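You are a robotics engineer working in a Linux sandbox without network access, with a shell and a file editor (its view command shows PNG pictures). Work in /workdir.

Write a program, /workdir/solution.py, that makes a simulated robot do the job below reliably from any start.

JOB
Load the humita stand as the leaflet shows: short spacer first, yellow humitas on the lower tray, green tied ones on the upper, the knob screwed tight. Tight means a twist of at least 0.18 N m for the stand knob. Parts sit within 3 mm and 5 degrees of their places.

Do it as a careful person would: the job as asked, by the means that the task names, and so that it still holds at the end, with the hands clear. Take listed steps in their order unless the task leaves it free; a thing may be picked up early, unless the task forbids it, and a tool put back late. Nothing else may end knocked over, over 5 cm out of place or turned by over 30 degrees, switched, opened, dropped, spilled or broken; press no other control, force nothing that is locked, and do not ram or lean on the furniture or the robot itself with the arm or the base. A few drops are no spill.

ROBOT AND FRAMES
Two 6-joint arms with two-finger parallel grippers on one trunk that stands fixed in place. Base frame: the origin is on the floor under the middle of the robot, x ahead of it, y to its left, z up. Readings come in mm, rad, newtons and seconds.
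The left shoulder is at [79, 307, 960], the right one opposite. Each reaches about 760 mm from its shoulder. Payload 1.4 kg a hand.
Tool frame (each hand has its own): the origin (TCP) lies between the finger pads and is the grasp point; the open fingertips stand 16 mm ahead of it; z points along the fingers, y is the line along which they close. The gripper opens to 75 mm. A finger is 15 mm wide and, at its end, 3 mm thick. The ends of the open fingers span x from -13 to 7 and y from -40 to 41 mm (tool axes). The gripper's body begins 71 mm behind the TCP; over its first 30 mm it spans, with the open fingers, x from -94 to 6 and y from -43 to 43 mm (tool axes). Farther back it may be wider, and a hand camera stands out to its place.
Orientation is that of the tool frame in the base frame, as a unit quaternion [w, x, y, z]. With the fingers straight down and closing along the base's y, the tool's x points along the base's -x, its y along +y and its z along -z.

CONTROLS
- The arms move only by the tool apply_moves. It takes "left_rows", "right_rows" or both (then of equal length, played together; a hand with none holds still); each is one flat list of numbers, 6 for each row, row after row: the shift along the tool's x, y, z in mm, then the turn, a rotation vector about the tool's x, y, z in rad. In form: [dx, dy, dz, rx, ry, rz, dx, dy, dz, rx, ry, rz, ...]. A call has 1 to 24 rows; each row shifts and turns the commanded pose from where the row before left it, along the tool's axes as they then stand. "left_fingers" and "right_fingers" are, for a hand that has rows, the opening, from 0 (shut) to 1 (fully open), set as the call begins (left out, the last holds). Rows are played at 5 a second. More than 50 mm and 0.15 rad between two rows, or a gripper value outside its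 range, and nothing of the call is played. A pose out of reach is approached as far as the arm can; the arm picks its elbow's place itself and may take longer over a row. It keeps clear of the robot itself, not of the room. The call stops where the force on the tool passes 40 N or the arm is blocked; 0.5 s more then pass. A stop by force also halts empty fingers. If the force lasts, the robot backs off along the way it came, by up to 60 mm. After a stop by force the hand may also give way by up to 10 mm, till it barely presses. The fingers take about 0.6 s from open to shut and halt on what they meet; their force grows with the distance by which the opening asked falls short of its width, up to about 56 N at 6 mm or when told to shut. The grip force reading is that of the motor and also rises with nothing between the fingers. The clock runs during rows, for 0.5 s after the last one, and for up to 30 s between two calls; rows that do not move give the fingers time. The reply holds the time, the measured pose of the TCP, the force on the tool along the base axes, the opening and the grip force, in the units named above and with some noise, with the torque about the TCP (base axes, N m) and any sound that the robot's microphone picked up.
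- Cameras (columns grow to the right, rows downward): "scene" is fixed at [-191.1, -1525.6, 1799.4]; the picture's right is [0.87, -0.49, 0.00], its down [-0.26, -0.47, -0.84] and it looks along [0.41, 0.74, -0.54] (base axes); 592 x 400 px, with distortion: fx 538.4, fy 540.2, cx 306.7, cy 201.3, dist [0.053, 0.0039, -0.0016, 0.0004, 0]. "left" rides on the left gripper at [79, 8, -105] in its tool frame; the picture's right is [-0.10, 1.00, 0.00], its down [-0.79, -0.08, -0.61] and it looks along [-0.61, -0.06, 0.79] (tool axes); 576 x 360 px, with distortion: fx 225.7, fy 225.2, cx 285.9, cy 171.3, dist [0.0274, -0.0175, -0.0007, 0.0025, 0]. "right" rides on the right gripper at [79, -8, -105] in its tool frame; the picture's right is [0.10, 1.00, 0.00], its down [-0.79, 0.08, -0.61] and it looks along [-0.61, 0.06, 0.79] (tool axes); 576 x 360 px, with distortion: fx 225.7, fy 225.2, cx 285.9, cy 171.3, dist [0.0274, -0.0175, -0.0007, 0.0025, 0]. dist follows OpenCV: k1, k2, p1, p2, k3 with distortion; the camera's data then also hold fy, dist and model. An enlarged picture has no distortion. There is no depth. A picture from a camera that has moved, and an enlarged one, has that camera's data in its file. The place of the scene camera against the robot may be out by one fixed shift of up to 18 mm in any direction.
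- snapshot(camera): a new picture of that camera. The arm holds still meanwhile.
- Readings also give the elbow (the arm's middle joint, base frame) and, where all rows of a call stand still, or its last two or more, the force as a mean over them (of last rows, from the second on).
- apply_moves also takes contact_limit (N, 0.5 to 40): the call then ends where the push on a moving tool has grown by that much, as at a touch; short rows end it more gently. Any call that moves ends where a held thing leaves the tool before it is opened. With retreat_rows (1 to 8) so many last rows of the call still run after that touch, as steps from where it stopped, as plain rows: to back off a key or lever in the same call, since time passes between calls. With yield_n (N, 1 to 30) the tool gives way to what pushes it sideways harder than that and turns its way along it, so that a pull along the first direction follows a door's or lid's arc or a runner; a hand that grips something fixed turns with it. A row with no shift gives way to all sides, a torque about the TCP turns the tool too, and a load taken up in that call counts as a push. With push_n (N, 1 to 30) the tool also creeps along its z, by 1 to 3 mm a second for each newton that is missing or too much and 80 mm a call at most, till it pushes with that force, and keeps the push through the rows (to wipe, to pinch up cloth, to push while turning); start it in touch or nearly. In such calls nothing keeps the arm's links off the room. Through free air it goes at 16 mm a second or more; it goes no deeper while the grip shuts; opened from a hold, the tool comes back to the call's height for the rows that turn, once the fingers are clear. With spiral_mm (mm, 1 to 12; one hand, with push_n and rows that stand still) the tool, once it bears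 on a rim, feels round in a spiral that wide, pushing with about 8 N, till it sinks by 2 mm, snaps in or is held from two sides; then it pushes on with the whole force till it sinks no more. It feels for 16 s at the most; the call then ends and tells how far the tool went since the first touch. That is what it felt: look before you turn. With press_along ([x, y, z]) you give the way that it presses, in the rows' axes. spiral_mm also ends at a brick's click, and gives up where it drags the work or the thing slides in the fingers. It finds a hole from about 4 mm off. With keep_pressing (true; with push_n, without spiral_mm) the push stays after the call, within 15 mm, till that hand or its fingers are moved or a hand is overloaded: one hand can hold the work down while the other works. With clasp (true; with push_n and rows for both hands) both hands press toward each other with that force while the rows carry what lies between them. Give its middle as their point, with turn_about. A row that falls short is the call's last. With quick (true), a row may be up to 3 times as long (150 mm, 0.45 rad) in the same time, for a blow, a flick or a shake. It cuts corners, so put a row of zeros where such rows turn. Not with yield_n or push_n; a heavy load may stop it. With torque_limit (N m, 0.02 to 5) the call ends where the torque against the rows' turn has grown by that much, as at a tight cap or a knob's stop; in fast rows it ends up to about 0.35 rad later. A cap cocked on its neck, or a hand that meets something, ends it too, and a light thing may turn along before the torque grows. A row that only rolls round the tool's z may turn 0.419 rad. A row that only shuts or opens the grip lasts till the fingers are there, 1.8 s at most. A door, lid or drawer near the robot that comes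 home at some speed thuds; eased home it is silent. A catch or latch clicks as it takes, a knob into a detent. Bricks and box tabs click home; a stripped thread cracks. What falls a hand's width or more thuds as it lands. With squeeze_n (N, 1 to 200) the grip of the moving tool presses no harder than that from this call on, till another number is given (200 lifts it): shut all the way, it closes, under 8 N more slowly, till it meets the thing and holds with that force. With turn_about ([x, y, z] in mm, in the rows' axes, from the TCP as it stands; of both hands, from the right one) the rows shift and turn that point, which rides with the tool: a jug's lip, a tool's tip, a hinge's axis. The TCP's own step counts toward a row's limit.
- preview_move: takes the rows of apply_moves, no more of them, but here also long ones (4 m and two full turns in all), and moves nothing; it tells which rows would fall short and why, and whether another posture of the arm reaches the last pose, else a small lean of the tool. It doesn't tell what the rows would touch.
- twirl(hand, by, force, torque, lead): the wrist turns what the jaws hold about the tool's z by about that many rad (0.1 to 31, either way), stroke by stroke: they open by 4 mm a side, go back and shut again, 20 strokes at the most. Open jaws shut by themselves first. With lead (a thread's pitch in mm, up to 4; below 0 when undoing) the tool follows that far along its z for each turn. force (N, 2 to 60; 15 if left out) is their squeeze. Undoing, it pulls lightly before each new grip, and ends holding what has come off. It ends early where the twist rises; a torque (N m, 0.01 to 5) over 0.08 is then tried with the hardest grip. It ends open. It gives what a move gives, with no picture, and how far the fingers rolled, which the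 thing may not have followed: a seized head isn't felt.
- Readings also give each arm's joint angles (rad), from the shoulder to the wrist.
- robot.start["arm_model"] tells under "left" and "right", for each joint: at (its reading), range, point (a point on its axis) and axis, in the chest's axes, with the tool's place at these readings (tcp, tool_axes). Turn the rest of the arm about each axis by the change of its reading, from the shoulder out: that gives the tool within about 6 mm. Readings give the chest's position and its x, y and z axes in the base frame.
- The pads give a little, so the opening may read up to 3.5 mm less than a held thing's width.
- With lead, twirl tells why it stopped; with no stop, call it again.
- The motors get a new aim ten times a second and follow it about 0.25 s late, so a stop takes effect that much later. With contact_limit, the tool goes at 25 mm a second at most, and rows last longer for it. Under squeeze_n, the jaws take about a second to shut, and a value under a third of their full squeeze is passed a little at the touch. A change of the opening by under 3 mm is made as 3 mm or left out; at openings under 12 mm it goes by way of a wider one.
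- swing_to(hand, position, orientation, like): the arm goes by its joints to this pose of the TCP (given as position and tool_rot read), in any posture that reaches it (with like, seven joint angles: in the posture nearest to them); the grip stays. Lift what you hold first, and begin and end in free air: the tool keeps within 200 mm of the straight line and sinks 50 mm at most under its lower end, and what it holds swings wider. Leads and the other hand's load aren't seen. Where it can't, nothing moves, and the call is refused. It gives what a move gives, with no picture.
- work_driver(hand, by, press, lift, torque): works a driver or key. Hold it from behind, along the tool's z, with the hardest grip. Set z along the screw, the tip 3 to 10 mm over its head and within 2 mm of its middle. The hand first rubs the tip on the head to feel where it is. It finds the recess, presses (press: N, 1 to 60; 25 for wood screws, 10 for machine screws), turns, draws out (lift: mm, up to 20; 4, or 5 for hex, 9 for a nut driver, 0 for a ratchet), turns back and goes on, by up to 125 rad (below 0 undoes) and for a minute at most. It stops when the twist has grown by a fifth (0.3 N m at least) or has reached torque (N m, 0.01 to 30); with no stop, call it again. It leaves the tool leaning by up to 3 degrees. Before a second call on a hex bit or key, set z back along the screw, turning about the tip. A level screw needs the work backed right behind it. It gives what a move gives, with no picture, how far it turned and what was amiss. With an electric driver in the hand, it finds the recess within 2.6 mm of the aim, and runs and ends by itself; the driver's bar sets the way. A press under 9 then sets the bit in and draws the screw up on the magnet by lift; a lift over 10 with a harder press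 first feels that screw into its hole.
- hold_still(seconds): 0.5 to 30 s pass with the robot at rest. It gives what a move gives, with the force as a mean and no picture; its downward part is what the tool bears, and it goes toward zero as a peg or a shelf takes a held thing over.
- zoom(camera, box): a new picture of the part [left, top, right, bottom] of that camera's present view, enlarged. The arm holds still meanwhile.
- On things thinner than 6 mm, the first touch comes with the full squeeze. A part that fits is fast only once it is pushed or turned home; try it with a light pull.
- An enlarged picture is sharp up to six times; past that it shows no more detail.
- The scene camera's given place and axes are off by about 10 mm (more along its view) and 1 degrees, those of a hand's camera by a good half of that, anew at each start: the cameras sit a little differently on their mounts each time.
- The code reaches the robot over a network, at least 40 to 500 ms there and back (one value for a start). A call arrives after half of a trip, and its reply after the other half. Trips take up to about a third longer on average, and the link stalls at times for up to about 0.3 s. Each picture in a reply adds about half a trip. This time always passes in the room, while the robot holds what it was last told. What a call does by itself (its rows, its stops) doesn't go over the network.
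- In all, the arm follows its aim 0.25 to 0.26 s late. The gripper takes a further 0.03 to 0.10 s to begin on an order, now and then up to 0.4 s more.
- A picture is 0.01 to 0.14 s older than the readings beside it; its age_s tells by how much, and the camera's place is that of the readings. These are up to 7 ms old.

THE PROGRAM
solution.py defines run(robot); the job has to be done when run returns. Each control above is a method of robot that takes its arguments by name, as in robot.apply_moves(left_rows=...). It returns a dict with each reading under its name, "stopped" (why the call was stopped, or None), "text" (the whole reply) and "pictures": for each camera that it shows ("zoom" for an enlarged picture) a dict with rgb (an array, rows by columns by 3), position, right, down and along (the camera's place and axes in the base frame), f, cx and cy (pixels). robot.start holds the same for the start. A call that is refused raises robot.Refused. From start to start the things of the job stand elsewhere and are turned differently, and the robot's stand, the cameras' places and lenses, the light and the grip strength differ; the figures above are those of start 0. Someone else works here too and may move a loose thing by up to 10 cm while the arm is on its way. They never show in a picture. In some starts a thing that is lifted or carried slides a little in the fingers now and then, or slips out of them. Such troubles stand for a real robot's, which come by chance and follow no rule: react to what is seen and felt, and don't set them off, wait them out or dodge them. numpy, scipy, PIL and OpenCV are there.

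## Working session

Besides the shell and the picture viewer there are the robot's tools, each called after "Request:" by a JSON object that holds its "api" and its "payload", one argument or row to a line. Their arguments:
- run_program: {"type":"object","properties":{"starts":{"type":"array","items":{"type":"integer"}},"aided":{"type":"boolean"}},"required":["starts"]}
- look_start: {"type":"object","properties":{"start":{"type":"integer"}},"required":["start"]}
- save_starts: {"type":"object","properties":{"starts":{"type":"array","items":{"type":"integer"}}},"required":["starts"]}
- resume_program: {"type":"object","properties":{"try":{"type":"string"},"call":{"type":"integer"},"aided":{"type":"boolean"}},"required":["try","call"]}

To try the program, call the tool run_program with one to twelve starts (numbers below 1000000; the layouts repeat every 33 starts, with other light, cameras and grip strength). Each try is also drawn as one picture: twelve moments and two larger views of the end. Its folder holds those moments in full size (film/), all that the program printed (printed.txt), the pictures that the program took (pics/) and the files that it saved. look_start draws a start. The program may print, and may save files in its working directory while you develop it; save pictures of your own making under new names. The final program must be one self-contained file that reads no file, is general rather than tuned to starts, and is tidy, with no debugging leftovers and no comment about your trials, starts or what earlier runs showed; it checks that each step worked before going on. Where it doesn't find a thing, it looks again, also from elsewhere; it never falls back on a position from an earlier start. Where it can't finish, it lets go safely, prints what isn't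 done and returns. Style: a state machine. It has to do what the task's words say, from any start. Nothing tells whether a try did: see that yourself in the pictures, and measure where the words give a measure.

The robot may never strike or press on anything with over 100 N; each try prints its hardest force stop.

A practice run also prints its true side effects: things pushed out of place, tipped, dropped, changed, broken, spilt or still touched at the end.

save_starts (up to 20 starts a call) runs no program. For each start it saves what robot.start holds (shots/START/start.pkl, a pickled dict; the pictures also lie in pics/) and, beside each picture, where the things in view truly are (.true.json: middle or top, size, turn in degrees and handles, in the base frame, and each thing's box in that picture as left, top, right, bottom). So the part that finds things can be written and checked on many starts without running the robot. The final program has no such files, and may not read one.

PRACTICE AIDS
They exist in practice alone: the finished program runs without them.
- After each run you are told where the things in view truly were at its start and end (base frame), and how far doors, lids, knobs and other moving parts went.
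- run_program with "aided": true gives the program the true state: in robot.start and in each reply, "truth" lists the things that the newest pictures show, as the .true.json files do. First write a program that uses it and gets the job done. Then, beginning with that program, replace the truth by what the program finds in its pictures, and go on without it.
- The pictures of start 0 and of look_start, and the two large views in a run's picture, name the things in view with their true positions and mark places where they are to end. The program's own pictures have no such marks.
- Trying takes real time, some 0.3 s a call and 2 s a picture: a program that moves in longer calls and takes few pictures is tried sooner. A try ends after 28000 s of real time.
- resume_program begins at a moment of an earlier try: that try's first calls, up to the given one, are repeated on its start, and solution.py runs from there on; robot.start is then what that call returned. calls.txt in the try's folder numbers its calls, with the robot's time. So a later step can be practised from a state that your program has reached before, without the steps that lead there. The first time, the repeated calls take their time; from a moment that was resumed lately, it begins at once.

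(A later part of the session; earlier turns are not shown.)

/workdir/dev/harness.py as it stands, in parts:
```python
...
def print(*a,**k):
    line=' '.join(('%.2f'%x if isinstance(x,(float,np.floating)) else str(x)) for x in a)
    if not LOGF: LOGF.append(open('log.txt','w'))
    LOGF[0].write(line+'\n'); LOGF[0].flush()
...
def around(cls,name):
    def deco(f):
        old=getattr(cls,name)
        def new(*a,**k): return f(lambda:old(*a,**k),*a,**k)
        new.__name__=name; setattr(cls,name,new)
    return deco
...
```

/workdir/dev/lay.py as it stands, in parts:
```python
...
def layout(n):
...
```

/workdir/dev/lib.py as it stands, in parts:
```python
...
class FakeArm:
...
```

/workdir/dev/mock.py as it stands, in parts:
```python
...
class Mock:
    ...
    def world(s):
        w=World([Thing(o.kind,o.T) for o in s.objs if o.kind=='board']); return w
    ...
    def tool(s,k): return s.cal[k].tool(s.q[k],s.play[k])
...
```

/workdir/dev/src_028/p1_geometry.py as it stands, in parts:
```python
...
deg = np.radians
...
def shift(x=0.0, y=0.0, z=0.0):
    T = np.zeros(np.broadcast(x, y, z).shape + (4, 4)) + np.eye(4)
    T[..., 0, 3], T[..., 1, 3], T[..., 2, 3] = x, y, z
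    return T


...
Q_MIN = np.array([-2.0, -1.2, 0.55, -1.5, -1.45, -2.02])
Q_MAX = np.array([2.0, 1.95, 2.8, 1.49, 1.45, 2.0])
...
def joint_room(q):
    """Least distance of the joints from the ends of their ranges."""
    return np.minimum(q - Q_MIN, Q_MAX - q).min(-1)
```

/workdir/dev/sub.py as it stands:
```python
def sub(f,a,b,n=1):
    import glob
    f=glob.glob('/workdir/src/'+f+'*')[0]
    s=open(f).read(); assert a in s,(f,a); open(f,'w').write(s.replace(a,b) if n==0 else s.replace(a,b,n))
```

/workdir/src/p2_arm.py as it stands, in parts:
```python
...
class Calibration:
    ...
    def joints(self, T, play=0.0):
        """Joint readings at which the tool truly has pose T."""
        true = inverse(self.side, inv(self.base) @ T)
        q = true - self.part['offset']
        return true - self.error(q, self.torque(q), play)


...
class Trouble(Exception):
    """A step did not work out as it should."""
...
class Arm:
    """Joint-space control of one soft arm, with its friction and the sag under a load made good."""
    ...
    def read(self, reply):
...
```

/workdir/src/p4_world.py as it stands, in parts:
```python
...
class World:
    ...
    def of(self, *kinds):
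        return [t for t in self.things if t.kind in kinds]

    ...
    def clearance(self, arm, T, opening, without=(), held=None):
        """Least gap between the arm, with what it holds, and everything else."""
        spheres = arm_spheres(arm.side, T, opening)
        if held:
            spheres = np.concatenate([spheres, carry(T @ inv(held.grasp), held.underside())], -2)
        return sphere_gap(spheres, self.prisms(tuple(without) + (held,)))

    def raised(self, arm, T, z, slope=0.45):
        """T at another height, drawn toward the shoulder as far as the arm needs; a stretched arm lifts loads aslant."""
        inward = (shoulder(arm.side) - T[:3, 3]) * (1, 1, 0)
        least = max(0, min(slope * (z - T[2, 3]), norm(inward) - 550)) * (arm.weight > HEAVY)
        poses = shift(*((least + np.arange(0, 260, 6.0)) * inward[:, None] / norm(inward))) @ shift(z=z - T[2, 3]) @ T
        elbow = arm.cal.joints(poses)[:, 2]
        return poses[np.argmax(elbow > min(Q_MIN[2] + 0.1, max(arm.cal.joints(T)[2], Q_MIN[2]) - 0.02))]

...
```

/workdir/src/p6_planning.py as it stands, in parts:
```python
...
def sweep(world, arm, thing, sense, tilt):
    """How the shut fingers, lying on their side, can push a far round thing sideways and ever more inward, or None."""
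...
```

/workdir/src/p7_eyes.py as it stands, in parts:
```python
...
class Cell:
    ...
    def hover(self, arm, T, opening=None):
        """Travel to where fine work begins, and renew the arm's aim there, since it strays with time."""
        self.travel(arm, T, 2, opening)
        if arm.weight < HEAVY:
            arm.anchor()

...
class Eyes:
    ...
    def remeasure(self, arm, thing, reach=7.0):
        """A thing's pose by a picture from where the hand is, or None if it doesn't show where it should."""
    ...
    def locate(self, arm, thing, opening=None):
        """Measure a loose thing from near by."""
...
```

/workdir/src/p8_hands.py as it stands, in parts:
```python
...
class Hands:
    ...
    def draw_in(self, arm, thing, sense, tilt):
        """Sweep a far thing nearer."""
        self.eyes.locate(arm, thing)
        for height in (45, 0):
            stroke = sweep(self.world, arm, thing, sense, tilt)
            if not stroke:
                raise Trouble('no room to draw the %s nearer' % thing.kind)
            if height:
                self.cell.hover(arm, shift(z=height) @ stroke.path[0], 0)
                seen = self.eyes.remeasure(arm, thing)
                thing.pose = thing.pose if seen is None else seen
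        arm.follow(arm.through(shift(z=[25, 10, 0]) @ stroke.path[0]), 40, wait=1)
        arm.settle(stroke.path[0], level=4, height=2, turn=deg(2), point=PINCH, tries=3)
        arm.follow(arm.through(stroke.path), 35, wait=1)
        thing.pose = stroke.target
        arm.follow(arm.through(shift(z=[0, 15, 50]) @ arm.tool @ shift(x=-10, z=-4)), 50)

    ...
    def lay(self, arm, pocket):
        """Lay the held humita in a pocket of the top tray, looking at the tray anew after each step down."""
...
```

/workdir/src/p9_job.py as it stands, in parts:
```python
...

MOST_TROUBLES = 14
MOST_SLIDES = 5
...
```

```bash
cd /workdir; cat dev/mocks.sh dev/build.sh dev/forced.py dev/sub.py; cat dev/harness.py | head -150; ls dev/mock_extra.py
```

```text
#!/bin/bash
# dev/mocks.sh "layouts" slip moves
cd /workdir; echo $1 | tr ' ' '\n' | OMP_NUM_THREADS=1 xargs -P2 -I{} python dev/mock.py {} $2 $3 2>&1 | tail -5
for l in $1; do echo "$l: $(grep -c '^==' /tmp/mock/$l/log.txt) tr $(grep -c '\*\* ' /tmp/mock/$l/log.txt) ev $(grep -E '#### (end|stack|cpu)' /tmp/mock/$l/log.txt | cut -c6- | sed -e "s/'//g" -e 's/short spacer, tray, long spacer, tray, knob/ALL/' | paste -sd' ')"; grep -E 'Trouble|EXC|Not done' /tmp/mock/$l/log.txt | cut -c1-70 | sort | uniq -c | sed 's/  */ /g;s/Trouble: //' | paste -sd';' | cut -c1-400; done
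#!/bin/bash
cd /workdir; cat src/p[1-9]* dev/harness.py > solution.py
if [ -f "$1" ]; then cat $1 >> solution.py; else echo "def run(robot): drive(robot${1:+,$1})" >> solution.py; fi
python -m py_compile solution.py && rm -rf __pycache__
@around(Job,'check_humita')
def _(go,s,arm,h):
    go(); n=sum(t.fitted for t in s.world.of(h.kind))
    if h.fitted and h.layings==1 and n==(4 if h.kind[0]=='y' else 2): h.fitted=False; print('  FORCED')
def sub(f,a,b,n=1):
    import glob
    f=glob.glob('/workdir/src/'+f+'*')[0]
    s=open(f).read(); assert a in s,(f,a); open(f,'w').write(s.replace(a,b) if n==0 else s.replace(a,b,n))


# ======== practice harness
import pickle,time,traceback,io,os,glob,zlib
np.set_printoptions(precision=1,suppress=True,linewidth=200)
NAMES={'steamer stand foot':'foot','steamer tray':'tray','short spacer':'short spacer','long spacer':'long spacer','stand knob':'knob','cheese humita':'yellow humita','sweet humita':'green humita','cheese humita board':'board','sweet humita board':'board'}
class Spy:
    def __init__(s,robot): s.r=robot; s.n=0; s.start=robot.start; s.Refused=robot.Refused; s.clock=0; s.truth=None; s.last=None
    def __getattr__(s,name):
        f=getattr(s.r,name)
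        def call(**k):
            s.n+=1
            rep=f(**k); s.last=rep
            s.clock=rep.get('clock',s.clock)
            if rep.get('truth'): s.truth=rep['truth']
            odd={a:b for a,b in rep.items() if not a.startswith(('left_','right_','chest','stops so','stopped in')) and 'joints allow' not in a and a not in('clock','text','pictures','truth') and b}
            if odd: print('   [%d %s]'%(s.n,name),odd)
            return rep
        return call
class Pk(pickle.Pickler):
    def persistent_id(s,o):
        if isinstance(o,Spy): return ('robot',)
        if isinstance(o,type) and globals().get(o.__name__) is o and o.__module__==__name__: return ('class',o.__name__)
        if isinstance(o,dict) and 'steel' in o and 'covered' in o: return ('empty',)
        if isinstance(o,dict) and 'text' in o and 'pictures' in o: return ('value',{k:v for k,v in o.items() if k!='pictures'})
        if isinstance(o,np.ndarray) and o.ndim==3 and o.dtype==np.uint8: return ('jpg',cv2.imencode('.jpg',o,[1,97])[1].tobytes())
class Un(pickle.Unpickler):
    def persistent_load(s,p):
        if p[0]=='jpg': return cv2.imdecode(np.frombuffer(p[1],'u1'),1)
        return s.robot if p[0]=='robot' else globals()[p[1]] if p[0]=='class' else {} if p[0]=='empty' else p[1]
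def restore(path,robot=None):
    u=Un(open(path,'rb')); u.robot=robot; return u.load()
def show(t,arrives):
    T=t.target@t.grasp
    print('== %s%s %s tilt %.0f cost %.1f from'%('' if arrives else 'aside ',t.thing.kind,t.arm.side,np.degrees(lean(t.grasp)),t.cost),t.thing.pose[:3,3],'to',t.target[:3,3],'yaw %.0f'%np.degrees(yaw_of(t.target)))
class _VL:
    def append(s,d):
        with open('views.pkl','ab') as f: pickle.dump([d],f)
VLOG=_VL()
LIMIT=5200
_init=View.__init__
def _logged(s,picture,arm=None):
    _init(s,picture,arm)
    if arm:
        import sys
        who=[];f=sys._getframe(1)
        while f and len(who)<5:
            if not f.f_code.co_name.startswith(('<','photograph','run','drive')): who.append(f.f_code.co_name)
            f=f.f_back
        h=arm.held
        VLOG.append(dict(n=arm.robot.n,who=who,jpg=cv2.imencode('.jpg',s.rgb,[1,97])[1].tobytes(),f=s.f,centre=s.centre,given=s.given,side=arm.side,q=s.q,play=s.play,width=s.width,cal=arm.cal.x,colour=arm.table_colour,
            held=h and (h.kind,h.grasp.copy()),things=[(t.kind,t.pose.copy(),t.fitted) for t in JOB.world.things],truth=arm.robot.truth))
View.__init__=_logged
_print=print
LOGF=[]
def print(*a,**k):
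    line=' '.join(('%.2f'%x if isinstance(x,(float,np.floating)) else str(x)) for x in a)
    if not LOGF: LOGF.append(open('log.txt','w'))
    LOGF[0].write(line+'\n'); LOGF[0].flush()
def D(a): return np.degrees(a)
def tline(*keys):
    return ' | '.join('%s %s %g %s'%(t['name'].split()[0][:3]+t['name'].split()[-1][:2],','.join('%g'%c for c in t['centre']),t['yaw'],t.get('tilt') or '') for t in JOB.robot.truth or [] if NAMES.get(t['name']) in keys)
def around(cls,name):
    def deco(f):
        old=getattr(cls,name)
        def new(*a,**k): return f(lambda:old(*a,**k),*a,**k)
        new.__name__=name; setattr(cls,name,new)
    return deco
def dpose(A,B):
    if B is None: return 'NONE'
    X=inv(A)@B; return '%s %s'%(X[:3,3],D(turn_of(X)))
@around(Job,'fetch')
def _(go,s): show(s.transfer,s.arrives); return go()
@around(Job,'draw_in')
def _(go,s):
    t=s.transfer; print('== sweep',t.thing.kind,t.arm.side,t.sense,t.thing.xy,'to',t.target[:2,3],len(t.path)); return go()
@around(Job,'take_stock')
def _(go,s,views):
    try: return go()
    finally: print('  things',' '.join('%s%s(%.0f,%.0f)'%(t.kind[:2],'*'*int(t.fitted),*t.xy) for t in s.world.things),'missing',s.eyes.missing(),'spot',s.plan and s.plan.spot[:2,3])
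@around(Eyes,'calibrate')
def _(go,s):
    r=go(); c=s.calibrator; print('  cal',r,[c.count(a) for a in s.cell.arms],c.sightings and float(np.median(np.abs(c.solve())))); return r
LAST={}
_measure=measure
def measure(*a,**k):
    r=_measure(*a,**k); LAST['bo']=r[1]; return r
_fit=fit_outline
def fit_outline(*a,**k):
    r=_fit(*a,**k); LAST['fit']=r[1:]; return r
_ft=find_tray
def find_tray(*a,**k):
    r=_ft(*a,**k); LAST['n']=r[1]; return r
_me=match_edges
def match_edges(views,T,*a,**k):
    r=_me(views,T,*a,**k); print('  edges',JOB.robot.n,dpose(T,r[0]),float(r[1])); return r
@around(Eyes,'remeasure')
def _(go,s,arm,t,*a):
    r=go(); print('  meas',arm.robot.n,dpose(t.pose,r),LAST['n'] if t.kind=='tray' else float(LAST['bo'])); return r
@around(Eyes,'inspect')
def _(go,s,arm):
    g=arm.held.grasp; LAST.clear(); go(); print('  inhand',arm.robot.n,dpose(inv(g),inv(arm.held.grasp)) if arm.held.grasp is not g else 'NONE',LAST.get('n',''),np.array(LAST.get('fit',[]))*100,'w',arm.width,'tilt',[t.get('tilt') for t in arm.robot.truth or [] if NAMES.get(t['name'])==arm.held.kind and t.get('tilt')])
@around(Eyes,'sight_top_tray')
def _(go,s,arm):
    t=s.world.top_tray(); T=t.pose; r=go(); print('  tray',arm.robot.n,dpose(T,t.pose if r else None),LAST['n'],'z %.1f tilt %.1f'%(t.pose[2,3]-TABLE,D(tilt_of(t.pose)))); return r
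@around(Eyes,'misplacement')
def _(go,s,arm,h):
    r=go(); X=min(inv(s.world.top_tray().pose@POCKETS)@h.pose,key=lambda X:norm(X[:2,3])); print('  POCKET',X[:2,3],float(D(wrap(yaw_of(X),np.pi))),'share',float(r)); return r
@around(Arm,'anchor')
def _(go,s):
    T,was,t=s.tool,s.anchored,s.clock; go()
    if was and s.miss(T)>1: print('  anchor moved',s.robot.n,(s.tool-T)[:3,3],'dt',s.clock-t)
@around(Eyes,'knob_gap')
def _(go,s,arm):
    r=go(); print('  knob gap',float(r),LAST.get('fit'),tline('knob','tray','foot')); return r
@around(Arm,'settle')
def _(go,s,T,*a,**k):
    r=go()
    if not r: print('  unsettled',s.robot.n,apply(s.tool,k.get('point',(0,0,0)))-apply(T,k.get('point',(0,0,0))),D(turn_of(s.tool@inv(T))),'q',np.round(s.q,2).tolist(),'lag',s.lag*1000)
    return r
@around(Arm,'send')
def _(go,s,c,*a,**k):
    r=go()
    if r and 'torque' not in r: print('  send stop',s.robot.n,r[:50],'q',np.round(s.q,2).tolist(),'c',np.round(np.reshape(c,(-1,6))[-1:],2).tolist())
    return r
@around(Hands,'take')
def _(go,s,arm,t,g):
    go(); print('  gripped',arm.robot.n,arm.width,arm.reply[arm.side+'_finger_force'],dpose(inv(g),inv(t.grasp)))
@around(Hands,'sink')
def _(go,s,arm,seat,z,slack):
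    r=go(); now=arm.tool@inv(arm.held.grasp); print('  sink',arm.robot.n,r,round(z-TABLE),now[:3,3]-(*seat[:2,3],z),D(turn_of(now@inv(seat)))); return r
@around(Hands,'roll')
def _(go,s,arm,centre,grasp,a,b,*x,**k):
    r=go()
    if b<a and (a-b>deg(13) or arm.moment[2]>0.15 or r): print('  roll',arm.robot.n,round(D(a-b)),(arm.tool@inv(grasp)-centre)[:3,3],'Mz',float(arm.moment[2]),'w',arm.width,r or '')
    return r
@around(Screwing,'note')
def _(go,s,*a):
    go()
    if s.seated: print('  seated %.2f of %.2f now +%.0f free %.2f'%(s.seated/6.283,s.way/6.283,D(s.turned-s.seated),np.median(s.free)),float(a[1]),s.tight)
@around(Hands,'rub')
def _(go,s,arm,seat,a):
    go(); print('  rubbed',((arm.tool@inv(arm.held.grasp))[:3,3]-(*seat[:2,3],TABLE)))
@around(Hands,'let_go')
def _(go,s,arm,at,rise):
    now=arm.tool@inv(arm.held.grasp); t=s.world.top_tray()
    if arm.held.kind in HUMITAS and at[2,3]>TABLE+20: print('  release',dpose(t.pose@JOB.pocket,now))
    go()
def _traced(name):
    old=getattr(Job,name)ls: cannot access 'dev/mock_extra.py': No such file or directory
```

```bash
cd /workdir; cat dev/mock.py; cat dev/lay.py; cat /tmp/t.py
```

```text
"""Offline stand-in: python dev/mock.py LAYOUT [slip rate] [moves] -> /tmp/mock/LAYOUT/log.txt"""
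import sys,os,json,glob
_ARGS=sys.argv[1:]
os.makedirs('/tmp/mock/'+_ARGS[0],exist_ok=True); os.chdir('/tmp/mock/'+_ARGS[0]); os.system('rm -f *')
for _f in sorted(glob.glob('/workdir/src/p*.py'))+['/workdir/dev/harness.py']: exec(compile(open(_f).read(),_f,'exec'))
COL={'table':(92,138,133),'board':(222,160,100),'yellow humita':(222,186,84),'green humita':(140,150,62),'steel':(172,166,154),'knob':(44,44,46),'floor':(190,170,140)}
def box(l,w,z0,z1): return np.c_[tuple(grid((-l,l),(-w,w),(z0,z1)))].astype(float)
def cyl(r,z0,z1,n=40): return np.vstack([ring(r,z0,n),ring(r,z1,n)])
class Obj:
    def __init__(s,kind,T): s.kind,s.T,s.on,s.hand,s.turned=kind,T,None,None,0.0
class Mock:
    class Refused(Exception): pass
    def __init__(s,seed,slip,moves):
        s.rng=np.random.default_rng(seed); s.slip,s.moves=slip,moves; seen={}
        for f in glob.glob('/workdir/shots/%d/pics/*.true.json'%(seed%33)):
            for t in json.load(open(f))['things']:
                if t['name'] in NAMES: seen[t['name'],tuple(t['centre'])]=t
        s.objs=[Obj(NAMES[t['name']],upright(*t['centre'][:2],TABLE,deg(t['yaw']))) for t in seen.values()]
        s.foot=next(o for o in s.objs if o.kind=='foot')
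        for o in s.objs: s.rest(o)
        B=np.mean([o.T[:2,3] for o in s.objs if o.kind=='board'],0); s.table=(B[0]-100,B[0]+700,B[1]-720,B[1]+720)
        s.cal={k:Calibration(k,s.rng.normal(size=len(Calibration.SPREAD))*np.r_[[.3]*12,0,.15,.15,1,.7,.7,[.3]*18]) for k in SIGN}
        s.q={k:np.array([0.1*SIGN[k],0.13,1.75,1.26,0,0]) for k in SIGN}; s.cmd={k:forward(k,q) for k,q in s.q.items()}
        s.play={k:np.zeros(6) for k in SIGN}; s.width={k:75.0 for k in SIGN}; s.held={k:None for k in SIGN}; s.clock=0.0; s.mz=0.1
        s.start=s.reply(); s.start['pictures']={k:dict(f=225.7,cx=285.9,cy=171.3) for k in SIGN}
    def world(s):
        w=World([Thing(o.kind,o.T) for o in s.objs if o.kind=='board']); return w
    def stack(s): return sorted((o for o in s.objs if o.on is s.foot),key=lambda o:o.T[2,3])
    def rest(s,o):
        T=o.T; xy=T[:2,3]; st=s.stack(); trays=[t for t in st if t.kind=='tray' and t is not o]; yaw=yaw_of(T); o.on=None
        if o.kind in SPACERS+('tray','knob') and norm(xy-s.foot.T[:2,3])<6 and T[2,3]>TABLE+5:
            z=st[-1].T[2,3]+SHAPES[st[-1].kind][-1][3] if st else TABLE+14
            if o.kind=='tray': yaw=yaw+np.clip(wrap(yaw_of(s.foot.T)-yaw,np.pi/2),-1,1)+s.rng.uniform(-.06,.06)
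            if o.kind=='knob': z=max(z,TABLE+139.4-o.turned/6.283*1.25)
            o.T=upright(*s.foot.T[:2,3],z,yaw); o.on=s.foot
        elif trays and o.kind in SMALL and norm(xy-trays[-1].T[:2,3])<115 and T[2,3]>trays[-1].T[2,3]-5:
            d=xy-trays[-1].T[:2,3]; xy=xy-d+d/norm(d)*max(norm(d),62)
            o.T=upright(*xy,trays[-1].T[2,3]+TRAY_FLOOR,yaw); o.on=trays[-1]
        else:
            o.T=upright(*xy,s.world().support(o.kind,T)[0] if o.kind!='foot' else TABLE,yaw)
    def tool(s,k): return s.cal[k].tool(s.q[k],s.play[k])
    def reply(s,stopped=None):
        r=dict(clock=s.clock,stopped=stopped,text='',pictures={})
        for k,q in s.q.items():
            g=SIGN[k]; r[k+'_joint angles']=np.round([-g*q[0],q[1],0,q[2],q[3],np.pi/2-g*q[4],-g*q[5]],3); r[k+'_position']=forward(k,q)[:3,3].round(1)
            r[k+'_contact_force']=np.zeros(3); r[k+'_moment']=np.array([0,0,s.mz]); r[k+'_gripper_width']=s.width[k]; r[k+'_finger_force']=0.0
        return r
    def place(s,o,T):
        m=T@inv(o.T)
        for p in s.objs:
            if p.on is o: s.place(p,m@p.T)
        o.T=T
    def step(s,k):
        arm=next(a for a in JOB.arms if a.side==k); q0=s.q[k]; eq=inverse(k,s.cmd[k]); eq[2]=max(eq[2],.3); q=q0
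        if s.held[k] and s.held[k].kind=='knob' and s.held[k].turned>0 and not arm.push.any() and getattr(s,'pushed',0): s.pushed-=1; s.clock+=.2; return
        if arm.push.any(): s.pushed=3
        for _ in range(3): e=eq-arm.sag(q); f=arm.friction(q)*s.rng.uniform(.9,1.02,6); q=np.clip(q0,e-f,e+f)
        s.q[k]=np.clip(q,Q_MIN-.2,Q_MAX+.05); s.play[k]=play_after(s.play[k],[q0,s.q[k]]); s.clock+=.2; o=s.held[k]; s.mz=.1
        if not o and s.width[k]<3:
            T=s.tool(k); E=apply(T,np.c_[np.full(80,7.),np.zeros(80),np.linspace(16,-62,80)])
            for p in s.objs:
                if p.kind in SPACERS+('knob',) and p.on is None and (E[:,2]<p.T[2,3]+33).any():
                    d=p.T[:2,3]-E[E[:,2]<p.T[2,3]+33,:2]; d=d[norm(d,axis=1).argmin()]; R=SHAPES[p.kind][0][2]
                    if norm(d)<R: p.T=shift(*d*(R/norm(d)-1))@p.T
        if o:
            T=s.tool(k)@o.rel
            if o.kind=='foot':
                if arm.push.any(): s.place(o,upright(*T[:2,3],TABLE,yaw_of(T)))
                else: s.q[k]=q0
            elif o.kind=='knob' and norm(T[:2,3]-s.foot.T[:2,3])<6 and (T[2,3]<TABLE+141 or o.turned>2):
                o.turned=max(0,o.turned-wrap(yaw_of(T)-yaw_of(o.T))); o.T=upright(*s.foot.T[:2,3],TABLE+max(132,139.4-o.turned/6.283*1.25),yaw_of(T))
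                s.mz=.1+max(0,np.degrees(o.turned)-7.4/1.25*360)*.011
            else:
                moved=norm(T[:3,3]-o.T[:3,3]); o.T=T
                if T[2,3]>TABLE+15 and s.rng.random()<s.slip*moved/400:
                    s.held[k]=None; s.width[k]=0.0; o.T=shift(*s.rng.normal(size=2)*6)@T@spin(2,s.rng.normal()*.2); s.rest(o); s.fallen(o); print('  ** slip',o.kind,o.T[:3,3])
                    return 'the held thing left the tool'
    def fallen(s,o): pass
    def fingers(s,k,v):
        o=s.held[k]
        if o and v*75>GRIPS[o.kind].width:
            s.held[k]=None
            if o.kind!='foot': s.rest(o)
        elif o: return
        T=s.tool(k); s.width[k]=v*75
        for o in s.objs if v==0 else ():
            if o.kind=='board': continue
            p=apply(inv(o.T)@T,PINCH); h=SHAPES[o.kind][-1][3]
            if (abs(p[0])<40 and abs(p[1])<14 if o.kind in HUMITAS else norm(p[:2])<10) and 0<p[2]<h+3 and (o.kind=='foot')==(p[2]>80) and (o.on is not s.foot or o.kind=='knob'):
                if o.on is not s.foot and o.kind!='foot': o.T=shift(*-T[:2,1]*apply(inv(T),apply(o.T,(0,0,p[2])))[1])@o.T
                if o.kind in HUMITAS: o.T=o.T@spin(2,wrap(heading(T[:3,1])-yaw_of(o.T),np.pi/2))
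                o.rel=inv(T)@o.T; o.on=None; s.held[k]=o; s.width[k]=GRIPS[o.kind].width-.5; break
    def apply_moves(s,left_rows=None,right_rows=None,left_fingers=None,right_fingers=None,**opt):
        k='left' if left_rows else 'right'; rows=np.reshape(left_rows or right_rows,(-1,6)); v=left_fingers if left_rows else right_fingers
        assert 1<=len(rows)<=24 and norm(rows[:,:3],axis=1).max()<=50 and norm(rows[:,3:],axis=1).max()<=.15 and np.isfinite(rows).all()
        if v is not None: s.fingers(k,v)
        for r in rows:
            s.cmd[k]=s.cmd[k]@pose(r[:3],r[3:]); why=s.step(k)
            if why: s.cmd[k]=forward(k,s.q[k]); return s.reply(why)
        s.clock+=.8; t=JOB.transfer
        if t and not t.thing.fitted and len(rows)>8 and not s.held[k] and s.rng.random()<s.moves:
            o=min(s.objs,key=lambda o:norm(o.T[:3,3]-t.thing.pose[:3,3])+1e3*(o.kind=='board'))
            for _ in range(30 if o.on is None else 0):
                d=np.r_[s.rng.uniform(-70,70,2),0]; T=shift(*d)@o.T@spin(2,s.rng.normal()*.3); rim=apply(T,Thing(o.kind,T).rim())
                if side_gaps(rim,[Thing(p.kind,p.T).prisms()[0] for p in s.objs if p is not o and p.on is None and (p.kind!='board' or o.kind in('tray','foot'))]+[(s.foot.T[0,3],s.foot.T[1,3],0,0,0,120*(o is not s.foot))]).min()>5 and rim[:,0].min()>s.table[0] and min(norm(T[:3,3]-shoulder(a)) for a in SIGN)<690:
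                    s.place(o,T); o is s.foot or s.rest(o); print('  ** moved',o.kind,d); break
        return s.reply()
    def swing_to(s,hand,position,orientation,like=None):
        s.cmd[hand]=pose(position,Rotation.from_quat(np.roll(orientation,-1)).as_rotvec()); s.step(hand); return s.reply()
    def zoom(s,camera,box):
        z=576/(box[2]-box[0]); f=225.7*z; c=(np.array([285.9,171.3])-box[:2])*z; G=forward(camera,s.q[camera])@CAMERA_MOUNT[camera]; s.clock+=.6
        r=s.reply(); r['pictures']={'zoom':dict(rgb=s.render(camera,f,c),f=f,cx=c[0],cy=c[1],position=G[:3,3],right=G[:3,0],down=G[:3,1],along=G[:3,2])}; return r
    def render(s,k,f,c):
        C=s.tool(k)@s.cal[k].mount; eye=C[:3,3]; B=inv(C); im=np.empty((360,576,3),'u1'); im[:]=COL['floor']
        def poly(P,col,shade=1.0):
            p=apply(B,P)
            if p[:,2].max()<12: return
            if p[:,2].min()<10:
                a,b=p[p[:,2]>=10][:,None],p[p[:,2]<10][None]; p=np.vstack([a[:,0],(a+(b-a)*((a[...,2:]-10)/(a[...,2:]-b[...,2:]))).reshape(-1,3)])
            uv=cv2.convexHull((c+f*p[:,:2]/p[:,2:]).astype('f4'))
            if np.abs(uv).max()>3000:
                n,uv=cv2.intersectConvexConvex(uv,np.array([(-9,-9),(600,-9),(600,400),(-9,400)],'f4'))
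                if uv is None or len(uv)<3: return
            m=uv.reshape(-1,2).mean(0); d=uv.reshape(-1,2)-m; uv=m+d*np.maximum(0,1-.5/(norm(d,axis=1,keepdims=True)+1e-6))
            cv2.fillConvexPoly(im,np.round(uv*16).astype('i4'),tuple(float(x*shade) for x in col),cv2.LINE_AA,4)
        x0,x1,y0,y1=s.table; poly(np.c_[tuple(grid((x0,x1),(y0,y1),[TABLE]))],COL['table']); S=COL['steel']; items=[]
        def rod(T,z0):
            if z0<128:
                for j,F in enumerate(T@spin(2,np.arange(4)*np.pi/2)):
                    if apply(inv(F),eye)[0]>5: poly(apply(F,[(5,y,z) for y in(-5,5) for z in(z0,128)]),S,.55+.2*(j%2))
                poly(apply(T,np.vstack([box(5,5,128,128),box(4,4,130,130)])),S,1.2)
            poly(apply(T,cyl(4,max(z0,130),144)),S,.68); poly(apply(T,np.vstack([ring(4,144),ring(3,146)])),S,.9); poly(apply(T,ring(3,146)),S,1.25)
        def draw(o):
            T=o.T
            if o.kind=='board': poly(apply(T,box(160,52.5,0,6)),COL['board'])
            elif o.kind=='foot': poly(apply(T,cyl(70,0,10)),S)
            elif o.kind in HUMITAS: poly(apply(T,HUMITA_SHAPE),COL[o.kind])
            elif o.kind=='knob': poly(apply(T,cyl(10.7,0,17)),COL['knob']); poly(apply(T,np.vstack([cyl(17.6,17,30),ring(15,33)])),COL['knob'])
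            elif o.kind in SPACERS:
                h=SHAPES[o.kind][0][3]; e=h*(apply(inv(T),eye)[2]>h/2); poly(apply(T,cyl(12,0,h)),(100,128,130)); poly(apply(T,ring(12.2,e)),S,1.1); poly(apply(T,ring(7.6,e)),(40,62,62))
            else:
                poly(apply(T,cyl(118,0,8,72)),S); h=ring(2.2,0,8)
                for p in HOLES if norm(eye-T[:3,3])<750 else (): poly(apply(T,p+h),(60,60,58))
                for P in T@POCKETS:
                    for x,y,a,b in FENCES: poly(apply(P@shift(x,y),box(a,b,0,8)),S,.82)
        def hub(T): poly(apply(T,cyl(13.5,3,30)),S,.8); poly(apply(T,ring(13.5,30)),S,1.1); poly(apply(T,box(5.5,5.5,30,30)),(50,50,50))
        on=[o for o in s.objs if norm(o.T[:2,3]-s.foot.T[:2,3])<6 and o is not s.foot and o.T[2,3]<TABLE+146]
        for o in s.objs:
            flat=o.kind in('board','foot','tray'); z=o.T[2,3]-TABLE; far=-norm(o.T[:2,3]-eye[:2]); lev=0 if z<12 else z-TRAY_FLOOR*(o.kind in HUMITAS)
            items.append((round(lev/8),not flat,far,draw,(o,)))
            if o.kind=='tray': items.append((round(lev/8),True,far,hub,(o.T,)))
        top=max([10]+[o.T[2,3]-TABLE+SHAPES[o.kind][-1][3] for o in on])
        if top<146: items.append((max(round(o.T[2,3]-TABLE)/8 for o in on+[s.foot])+.6,True,0,rod,(s.foot.T,top)))
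        for it in sorted(items,key=lambda i:i[:3]): it[3](*it[4])
        for g in(1,-1): poly(apply(s.tool(k),finger_points(s.width[k],g)),(48,50,52))
        return np.clip(cv2.GaussianBlur(im,(0,0),.7)+s.rng.normal(size=im.shape).astype('f4')*2,0,255).astype('u1')
    def verdict(s):
        out=[]
        for o in s.objs:
            if o.kind in HUMITAS and o.on:
                X=min((inv(o.on.T@P)@o.T for P in POCKETS),key=lambda X:norm(X[:2,3])); out.append('%s%.0f %.1f'%(o.kind[0],o.on.T[2,3]-TABLE,norm(X[:2,3])))
        print('#### stack',[o.kind for o in s.stack()],out,'knob',[round(np.degrees(o.turned)-7.4/1.25*360) for o in s.objs if o.kind=='knob'])
if os.path.exists('/workdir/dev/mock_extra.py'): exec(open('/workdir/dev/mock_extra.py').read())
LIMIT=1e9; Pk.dump=lambda *a:None
M=Mock(int(_ARGS[0]),*map(float,(_ARGS[1:]+['0','0'])[:2])); drive(M); M.verdict()
import resource; print('#### cpu %.0f rss %d'%(time.process_time(),resource.getrusage(0).ru_maxrss//1024))
exec(open('/workdir/dev/lib.py').read())
NAMES={'steamer stand foot':'foot','steamer tray':'tray','short spacer':'short spacer','long spacer':'long spacer','stand knob':'knob','cheese humita':'yellow humita','sweet humita':'green humita','cheese humita board':'board','sweet humita board':'board'}
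def layout(n):
    seen={}
    for f in glob.glob('/workdir/shots/%d/pics/*.true.json'%n):
        for t in json.load(open(f))['things']:
            if t['name'] in NAMES: seen[t['name'],tuple(t['centre'])]=t
    w=World([Thing(NAMES[t['name']],upright(*t['centre'][:2],TABLE,deg(t['yaw']))) for t in seen.values()])
    for t in w.things:
        if t.kind!='foot': t.pose[2,3]=w.support(t.kind,t.pose)[0]
    B=np.mean([t.xy for t in w.of('board')],0); w.corners=np.array([(B[0]-100,B[1]-720),(B[0]+700,B[1]-720),(B[0]+700,B[1]+720),(B[0]-100,B[1]+720)])
    w.back=max([t.xy[0] + SHAPES[t.kind][0][2] for t in w.things] + [520])
    return w
def plot(w,extra=()):
    im=np.full((380,760,3),255,'u1'); P=lambda p:np.c_[380-p[:,1]/2,440-p[:,0]/2].astype('i4')
    for t in w.things:
        cv2.polylines(im,[cv2.convexHull(P(apply(t.pose,t.rim())))],True,{'y':(200,170,0),'g':(0,150,0),'k':(0,0,0),'l':(255,0,0),'s':(255,0,255)}.get(t.kind[0],(120,120,120)),1)
    for s in SIGN:
        cv2.polylines(im,[P(ring(720,0,200)+shoulder(s))],True,(160,160,255),1)
    for e in extra: cv2.polylines(im,[P(np.array(e))],False,(0,0,255),1)
    return im
if __name__=='__main__':
    for n in range(33):
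        w=layout(n); print(n,' '.join('%s(%.0f,%.0f)r%.0f'%(t.kind[:2],*t.xy,min(norm(t.xy-shoulder(s)[:2]) for s in SIGN)) for t in w.things if min(norm(t.xy-shoulder(s)[:2]) for s in SIGN)>655),end=' | ')
    save(tile([plot(layout(n)) for n in (4,13)],2,640,320))
__name__='x'; exec(open('/workdir/dev/lay.py').read())
arms=[FakeArm(s,None) for s in ('right','left')]
for a in arms: a.held=None; a.weight=0
FakeArm.reaches=Arm.reaches
ims=[]
for n in (4,):
    w=layout(n); t0=time.time(); spot=choose_spot(w,arms); print(n,spot[:2,3],rehearse(w,arms,spot,130),time.time()-t0)
    w2=World([copy.copy(t) for t in w.things],w.back,w.corners); plan=Plan(w2,arms,spot); ex=[]
    try:
        while plan.due():
            tr,arr=plan.next()
            if isinstance(tr,Sweep):
                print('  sweep',tr.thing.kind,tr.arm.side,tr.sense,tr.thing.xy,tr.target[:2,3],len(tr.path),plan.due()); q=tr.arm.cal.joints(tr.path); print(q[[0,1,3,6,-1]]); ims.append(plot(w2,[apply(T,[(7,0,16),(7,0,-62),(90,0,-121),(-94,0,-70),(-13,0,16)]) for T in tr.path[[0,len(q)//2,-1]]]))
            tr.thing.pose,tr.thing.fitted=tr.target,arr
    except Trouble as e: print(e)
if ims: save(tile(ims,2,640,320))
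```

```bash
cd /workdir; cat > /tmp/e.py <<'E'
exec(open('/workdir/dev/sub.py').read())
sub('p8','''        self.eyes.locate(arm, thing)
        for height in (45, 0):
            stroke = sweep(self.world, arm, thing, sense, tilt)
            if not stroke:
                raise Trouble('no room to draw the %s nearer' % thing.kind)
            if height:
                self.cell.hover(arm, shift(z=height) @ stroke.path[0], 0)
                seen = self.eyes.remeasure(arm, thing)
                thing.pose = thing.pose if seen is None else seen
''','''        self.eyes.locate(arm, thing, 0)
        for height in (45, 0):
            stroke = sweep(self.world, arm, thing, sense, tilt)
            if not stroke:
                raise Trouble('no room to draw the %s nearer' % thing.kind)
            if height:
                self.cell.hover(arm, shift(z=height) @ stroke.path[0])
                seen = self.eyes.remeasure(arm, thing)
                thing.pose = thing.pose if seen is None else seen
''')
E
python /tmp/e.py; sed -i 's/MOST_TROUBLES = 14/MOST_TROUBLES = 3/' src/p9*; time dev/mocks.sh "4" 0 0; sed -i 's/MOST_TROUBLES = 3/MOST_TROUBLES = 14/' src/p9*; grep -A8 'sweep' /tmp/mock/4/log.txt | cut -c1-200 | head -50
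```

```text
4: 4 tr 0 ev end call 197 t=334 real 107 done False troubles 4 stack [] [] knob [-2131] cpu 108 rss 285
 1 Not done: short spacer, tray, yellow humita, long spacer, tray, green ; 4 no free way for the left arm
== sweep knob left -1 [765.6  87.3] to [718.9  -9.9] 19
  meas 104 [-0.6  0.3 -0. ] [-0.  0. -0.] 1.00
Trouble: no free way for the left arm
#### call 104 t=180 real 36 cpu 36 recover
#### call 106 t=183 real 36 cpu 36 survey
  things bo(462,178) bo(449,-292) tr(672,267) tr(668,-350) fo(636,-61) ye(421,149) ye(421,314) ye(480,-22) ye(419,237) gr(448,-331) gr(451,-417) gr(453,-253) gr(427,-154) kn(765,87) lo(531,-85) sh(688
#### call 131 t=220 real 58 cpu 59 choose
#### call 131 t=220 real 58 cpu 59 draw_in
== sweep knob left -1 [765.4  87.4] to [718.3  -9.6] 19
  meas 134 [-0.4  0.2 -0. ] [-0.  0. -0.] 1.00
Trouble: no free way for the left arm
#### call 134 t=229 real 58 cpu 59 recover
#### call 136 t=232 real 59 cpu 59 survey
  things bo(462,178) bo(449,-292) tr(672,266) tr(668,-350) fo(636,-61) ye(421,149) ye(421,314) ye(480,-22) ye(419,237) gr(448,-331) gr(451,-418) gr(453,-253) gr(427,-154) kn(766,87) lo(531,-85) sh(688
#### call 161 t=269 real 83 cpu 83 choose
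#### call 161 t=269 real 83 cpu 83 draw_in
== sweep knob left -1 [765.6  87.3] to [718.8  -9.9] 19
  meas 164 [-0.6  0.3 -0. ] [-0.  0. -0.] 1.00
Trouble: no free way for the left arm
#### call 164 t=277 real 83 cpu 84 recover
#### call 166 t=281 real 83 cpu 84 survey
  things bo(462,178) bo(449,-292) tr(672,267) tr(668,-350) fo(636,-61) ye(421,149) ye(421,314) ye(480,-22) ye(419,237) gr(448,-331) gr(451,-418) gr(453,-253) gr(427,-154) kn(766,87) lo(531,-85) sh(688
#### call 191 t=317 real 106 cpu 107 choose
#### call 191 t=317 real 106 cpu 107 draw_in
== sweep knob left -1 [765.5  87.3] to [718.7  -9.8] 19
  meas 194 [-0.5  0.2 -0. ] [-0.  0. -0.] 1.00
Trouble: no free way for the left arm
#### call 194 t=326 real 107 cpu 108 finish
Not done: short spacer, tray, yellow humita, long spacer, tray, green humita, knob, tightening the knob
#### end call 197 t=334 real 107 done False troubles 4
#### stack [] [] knob [-2131]
#### cpu 108 rss 285
real	1m47.135s
user	1m46.747s
sys	0m0.939s
```

```bash
cd /workdir; grep -n "class FakeArm" -A8 dev/lib.py; cat > /tmp/t2.py <<'E'
__name__='x'; exec(open('/workdir/dev/lay.py').read())
arms=[FakeArm(s,None) for s in ('right','left')]
for a in arms: a.held=None; a.weight=0
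FakeArm.reaches=Arm.reaches
w=layout(4); arm=arms[1]; k=w.of('knob')[0]
np.set_printoptions(precision=2,suppress=True,linewidth=200)
for tilt in (60,63,66):
    s=sweep(w,arm,k,-1,deg(tilt))
    if not s: continue
    T=shift(z=45)@s.path[0]; print(tilt,s.cost,arm.cal.joints(T),arm.cal.joints(s.path[0]),Q_MIN,Q_MAX)
    print(w.clearance(arm,T[None],0),w.back)
    for z in range(800,1100,45):
        b=w.raised(arm,T,z,0); q=arm.cal.joints(np.array([b+(T-b)*k/5 for k in range(6)])); 
        P=arm.cal.tool(np.clip(q,Q_MIN-.02,Q_MAX+.02)); print(z,b[:3,3],q[0],w.clearance(arm,P,0),joint_room(q))
E
python /tmp/t2.py
```

```text
14:class FakeArm:
15-    def __init__(s,side,x): s.side=side; s.cal=Calibration(side,x)
16-def undump(d,arms):
17-    v=View.__new__(View); v.rgb=d['rgb']; v.f=d['f']; v.centre=d['centre']; v.size=np.array(v.rgb.shape[1::-1]); v.given=d['given']; v.arm=arms[d['side']]; v.q=d['q']; v.play=d['play']; v.width=d['width']; v.layers={}; v.screens=[]; v.update(); return v
18-def loadrun(name):
19-    D=pickle.load(open(f'/workdir/runs/{name}/log.pkl','rb')); D['arms']={s:FakeArm(s,x) for s,x in D['cal'].items()}
20-    D['views']=[(l[0],undump(l[1],D['arms']))+tuple(l[2:]) for l in D['log']]
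21-    for a in D['arms'].values(): a.table_colour=table_colour([v[1] for v in D['views'] if v[0]=='survey' and v[1].arm is a])
22-    tt=np.array([T[:2,3] for k,T in D['truth'] if k=='tray']); mm=np.array([m[0][:2,3] for m in D['markers']])
```

```bash
cd /workdir; python /tmp/t.py; grep '^==' /tmp/mock/4/log.txt | head; grep things /tmp/mock/4/log.txt | head -1
```

```text
4 [546. -64.] 87.70423250269556 20.863941192626953
  sweep knob left -1 [766.  86.] [725.86 -14.21] 19 short spacer
[[-0.14  1.66  0.33  0.11  0.16 -1.48]
 [-0.17  1.6   0.47  0.04  0.14 -1.49]
 [-0.18  1.6   0.45  0.05  0.14 -1.49]
 [-0.21  1.58  0.49  0.02  0.12 -1.5 ]
 [-0.32  1.61  0.44  0.05  0.1  -1.51]]
  sweep knob right 1 [725.86 -14.21] [688.68  32.65] 11 short spacer
[[ 0.23  1.52  0.73 -0.24 -0.24  1.46]
 [ 0.26  1.49  0.79 -0.28 -0.21  1.48]
 [ 0.25  1.64  0.47 -0.09 -0.37  1.4 ]
 [ 0.27  1.62  0.5  -0.1  -0.39  1.39]
 [ 0.29  1.62  0.5  -0.09 -0.42  1.37]]
== sweep knob left -1 [765.6  87.3] to [718.9  -9.9] 19
== sweep knob left -1 [765.4  87.4] to [718.3  -9.6] 19
== sweep knob left -1 [765.6  87.3] to [718.8  -9.9] 19
== sweep knob left -1 [765.5  87.3] to [718.7  -9.8] 19
  things bo(462,178) bo(450,-292) tr(672,267) tr(668,-350) fo(636,-61) ye(421,149) ye(421,314) ye(480,-22) ye(419,237) gr(448,-331) gr(451,-418) gr(453,-253) gr(427,-153) kn(766,87) lo(531,-85) sh(688,77) missing [] spot None
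```

```bash
cd /workdir; cat > dev/mock_extra.py <<'E'
MOST_TROUBLES=0
@around(World,'route')
def _(go,w,arm,T,*a):
    try: return go()
    except Trouble:
        np.set_printoptions(precision=2)
        print('RT',arm.tool[:3,3],arm.q,T[:3,3],arm.cal.joints(T),arm.width,arm.opening,w.clearance(arm,np.array([arm.tool,T]),0))
        for z in range(800,1100,45):
            b=w.raised(arm,T,max(z,T[2,3]),0); q=arm.cal.joints(np.array([b+(T-b)*k/5 for k in range(6)])); 
            P=arm.cal.tool(np.clip(q,Q_MIN-.02,Q_MAX+.02)); print('RT',z,b[:3,3],q[0],w.clearance(arm,P,0),joint_room(q))
        raise
E
dev/mocks.sh 4 0 0; grep RT /tmp/mock/4/log.txt; grep -n "Q_MIN\b.*=\|Q_MAX.*=" src/p1*
```

```text
4: 1 tr 0 ev end call 107 t=187 real 37 done False troubles 1 stack [] [] knob [-2131] cpu 37 rss 282
 1 Not done: short spacer, tray, yellow humita, long spacer, tray, green ; 1 no free way for the left arm
RT [706.83  95.19 819.65] [-0.3   1.21  0.83  0.11  0.06 -0.03] [771.95 128.96 815.  ] [-0.12  1.52  0.45  0.05  0.29 -1.46] 0.00 0 [44.83 25.83]
RT 800 [766.12 130.37 815.  ] [-0.12  1.45  0.61 -0.03  0.29 -1.46] [31.66 30.49 29.33 28.65 20.61 13.22] [ 0.06  0.04  0.01 -0.02 -0.06 -0.1 ]
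RT 845 [766.12 130.37 845.  ] [-0.12  1.38  0.62  0.02  0.29 -1.46] [41.87 37.49 33.55 29.99 28.36 13.22] [ 0.07  0.05  0.02 -0.01 -0.05 -0.1 ]
RT 890 [766.12 130.37 890.  ] [-0.12  1.32  0.57  0.14  0.29 -1.46] [58.   58.   51.   39.17 30.91 13.22] [ 0.02  0.02  0.01 -0.01 -0.04 -0.1 ]
RT 935 [760.28 131.77 935.  ] [-0.12  1.23  0.56  0.23  0.29 -1.46] [58.   58.   58.   54.1  35.52 13.22] [ 0.01  0.05  0.05  0.04 -0.01 -0.1 ]
RT 980 [748.61 134.57 980.  ] [-0.12  1.13  0.59  0.31  0.29 -1.46] [58.   58.   58.   58.   42.91 13.22] [ 0.04  0.11  0.13  0.11  0.05 -0.1 ]
RT 1025 [ 731.11  138.78 1025.  ] [-0.11  1.01  0.64  0.38  0.29 -1.46] [58.   58.   58.   58.   51.71 13.22] [ 0.09  0.19  0.22  0.2   0.12 -0.1 ]
RT 1070 [ 713.61  142.98 1070.  ] [-0.11  0.93  0.59  0.5   0.3  -1.45] [58.   58.   58.   58.   58.   13.22] [ 0.04  0.22  0.28  0.27  0.17 -0.1 ]
101:Q_MIN = np.array([-2.0, -1.2, 0.55, -1.5, -1.45, -2.02])
102:Q_MAX = np.array([2.0, 1.95, 2.8, 1.49, 1.45, 2.0])
```

```bash
cd /workdir; cat > /tmp/e.py <<'E'
exec(open('/workdir/dev/sub.py').read())
sub('p8','''self.cell.hover(arm, shift(z=height) @ stroke.path[0])''','''self.cell.hover(arm, self.world.raised(arm, stroke.path[0], stroke.path[0][2, 3] + height))''')
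E
python /tmp/e.py; sed -i 's/MOST_TROUBLES=0/MOST_TROUBLES=2/' dev/mock_extra.py; time dev/mocks.sh "4" 0 0; grep -E '^==|RT|unsett' /tmp/mock/4/log.txt | cut -c1-200 | head -30; grep -n "COMMAND_M.*=" src/p1*
```

```text
4: 3 tr 0 ev end call 185 t=336 real 83 done False troubles 3 stack [] [] knob [-2131] cpu 84 rss 286
 3 EXC ^^^^^^^^^^^^^^^^^^^^; 1 Not done: short spacer, tray, yellow humita, long spacer, tray, green ; 3 
== sweep knob left -1 [765.6  87.3] to [718.9  -9.9] 19
== sweep knob left -1 [765.5  87.4] to [718.6  -9.7] 19
== sweep knob left -1 [765.5  87.3] to [718.6  -9.8] 19
103:COMMAND_MIN, COMMAND_MAX = Q_MIN - (0, 0, 0.22, 0.03, 0.05, 0.03), Q_MAX + (0, 0.05, 0.1, 0.03, 0.05, 0.04)
real	1m23.025s
user	1m22.969s
sys	0m0.624s
```

```bash
cd /workdir; grep -B1 -A12 -m1 EXC /tmp/mock/4/log.txt | cut -c1-300; sed -n 150,200p dev/harness.py
```

```text
  meas 107 [-0.1  0.1 -0.1] [-0. -0. -0.] 1.00
EXC ^^^^^^^^^^^^^^^^^^^^
  File "/workdir/dev/harness.py", line 123, in _
    r=go()
  File "/workdir/dev/harness.py", line 66, in <lambda>
    def new(*a,**k): return f(lambda:old(*a,**k),*a,**k)
                                     ~~~^^^^^^^^
  File "/workdir/src/p2_arm.py", line 159, in send
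    self.read(self.robot.apply_moves(**{self.side + '_rows': rows.ravel().tolist()}, **options))
              ~~~~~~~~~~~~~~~~~~~~~~^^^^^^^^^^^^^^^^^^^^^^^^^^^^^^^^^^^^^^^^^^^^^^^^^^^^^^^^^^^
  File "/workdir/dev/harness.py", line 13, in call
    rep=f(**k); s.last=rep
  File "/workdir/dev/mock.py", line 95, in apply_moves
    assert 1<=len(rows)<=24 and norm(rows[:,:3],axis=1).max()<=50 and norm(rows[:,3:],axis=1).max()<=.15 and np.isfinite(rows).all()
    old=getattr(Job,name)
    def new(s):
        try: return old(s)
        except Trouble: raise
        except Exception: print('EXC',traceback.format_exc()[-900:]); raise
    new.__name__=name; setattr(Job,name,new)
for _n in 'calibrate survey draw_in choose aim fetch deliver check tighten review recover finish'.split(): _traced(_n)
def resync(job,robot):
    for arm in job.arms:
        try: arm.read(robot.start)
        except Exception as e: pass
        arm.anchored=False
def drive(robot,resume=None,first=None,stop=None):
    global JOB
    t0=time.time()
    spy=Spy(robot)
    if resume:
        d=restore(glob.glob('/workdir/runs/'+resume)[0],spy); JOB=d['job']; spy.n=d['n']; spy.start=d['start']; spy.first=robot.start; state=getattr(JOB,d['state'])
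    else:
        JOB=Job(spy); state=JOB.calibrate
    job=JOB
    try:
        if first: state=first(job) 
        while state:
            if state.__name__ not in('aim','fetch','check'): Pk(open('ck_%04d.pkl'%spy.n,'wb')).dump(dict(job=job,n=spy.n,state=state.__name__,start={'pictures':{k:{a:b for a,b in v.items() if a!='rgb'} for k,v in spy.start['pictures'].items()}}))
            if state.__name__ not in('aim','fetch','deliver','check'): print('#### call %d t=%.0f real %.0f cpu %.0f %s'%(spy.n,spy.clock,time.time()-t0,time.process_time(),state.__name__))
            if stop and stop(job,state) or time.time()-t0>LIMIT: break
            state=job.advance(state) if hasattr(job,'advance') else state()
        Pk(open('end_%04d.pkl'%spy.n,'wb')).dump(dict(job=job,n=spy.n,state='choose',start={'pictures':{k:{a:b for a,b in v.items() if a!='rgb'} for k,v in spy.start['pictures'].items()}}))
    except Exception:
        print(traceback.format_exc()[-900:])
    finally:
        print('#### end call %d t=%.0f real %.0f done %s troubles %d'%(spy.n,spy.clock,time.time()-t0,job.done,job.troubles))
```

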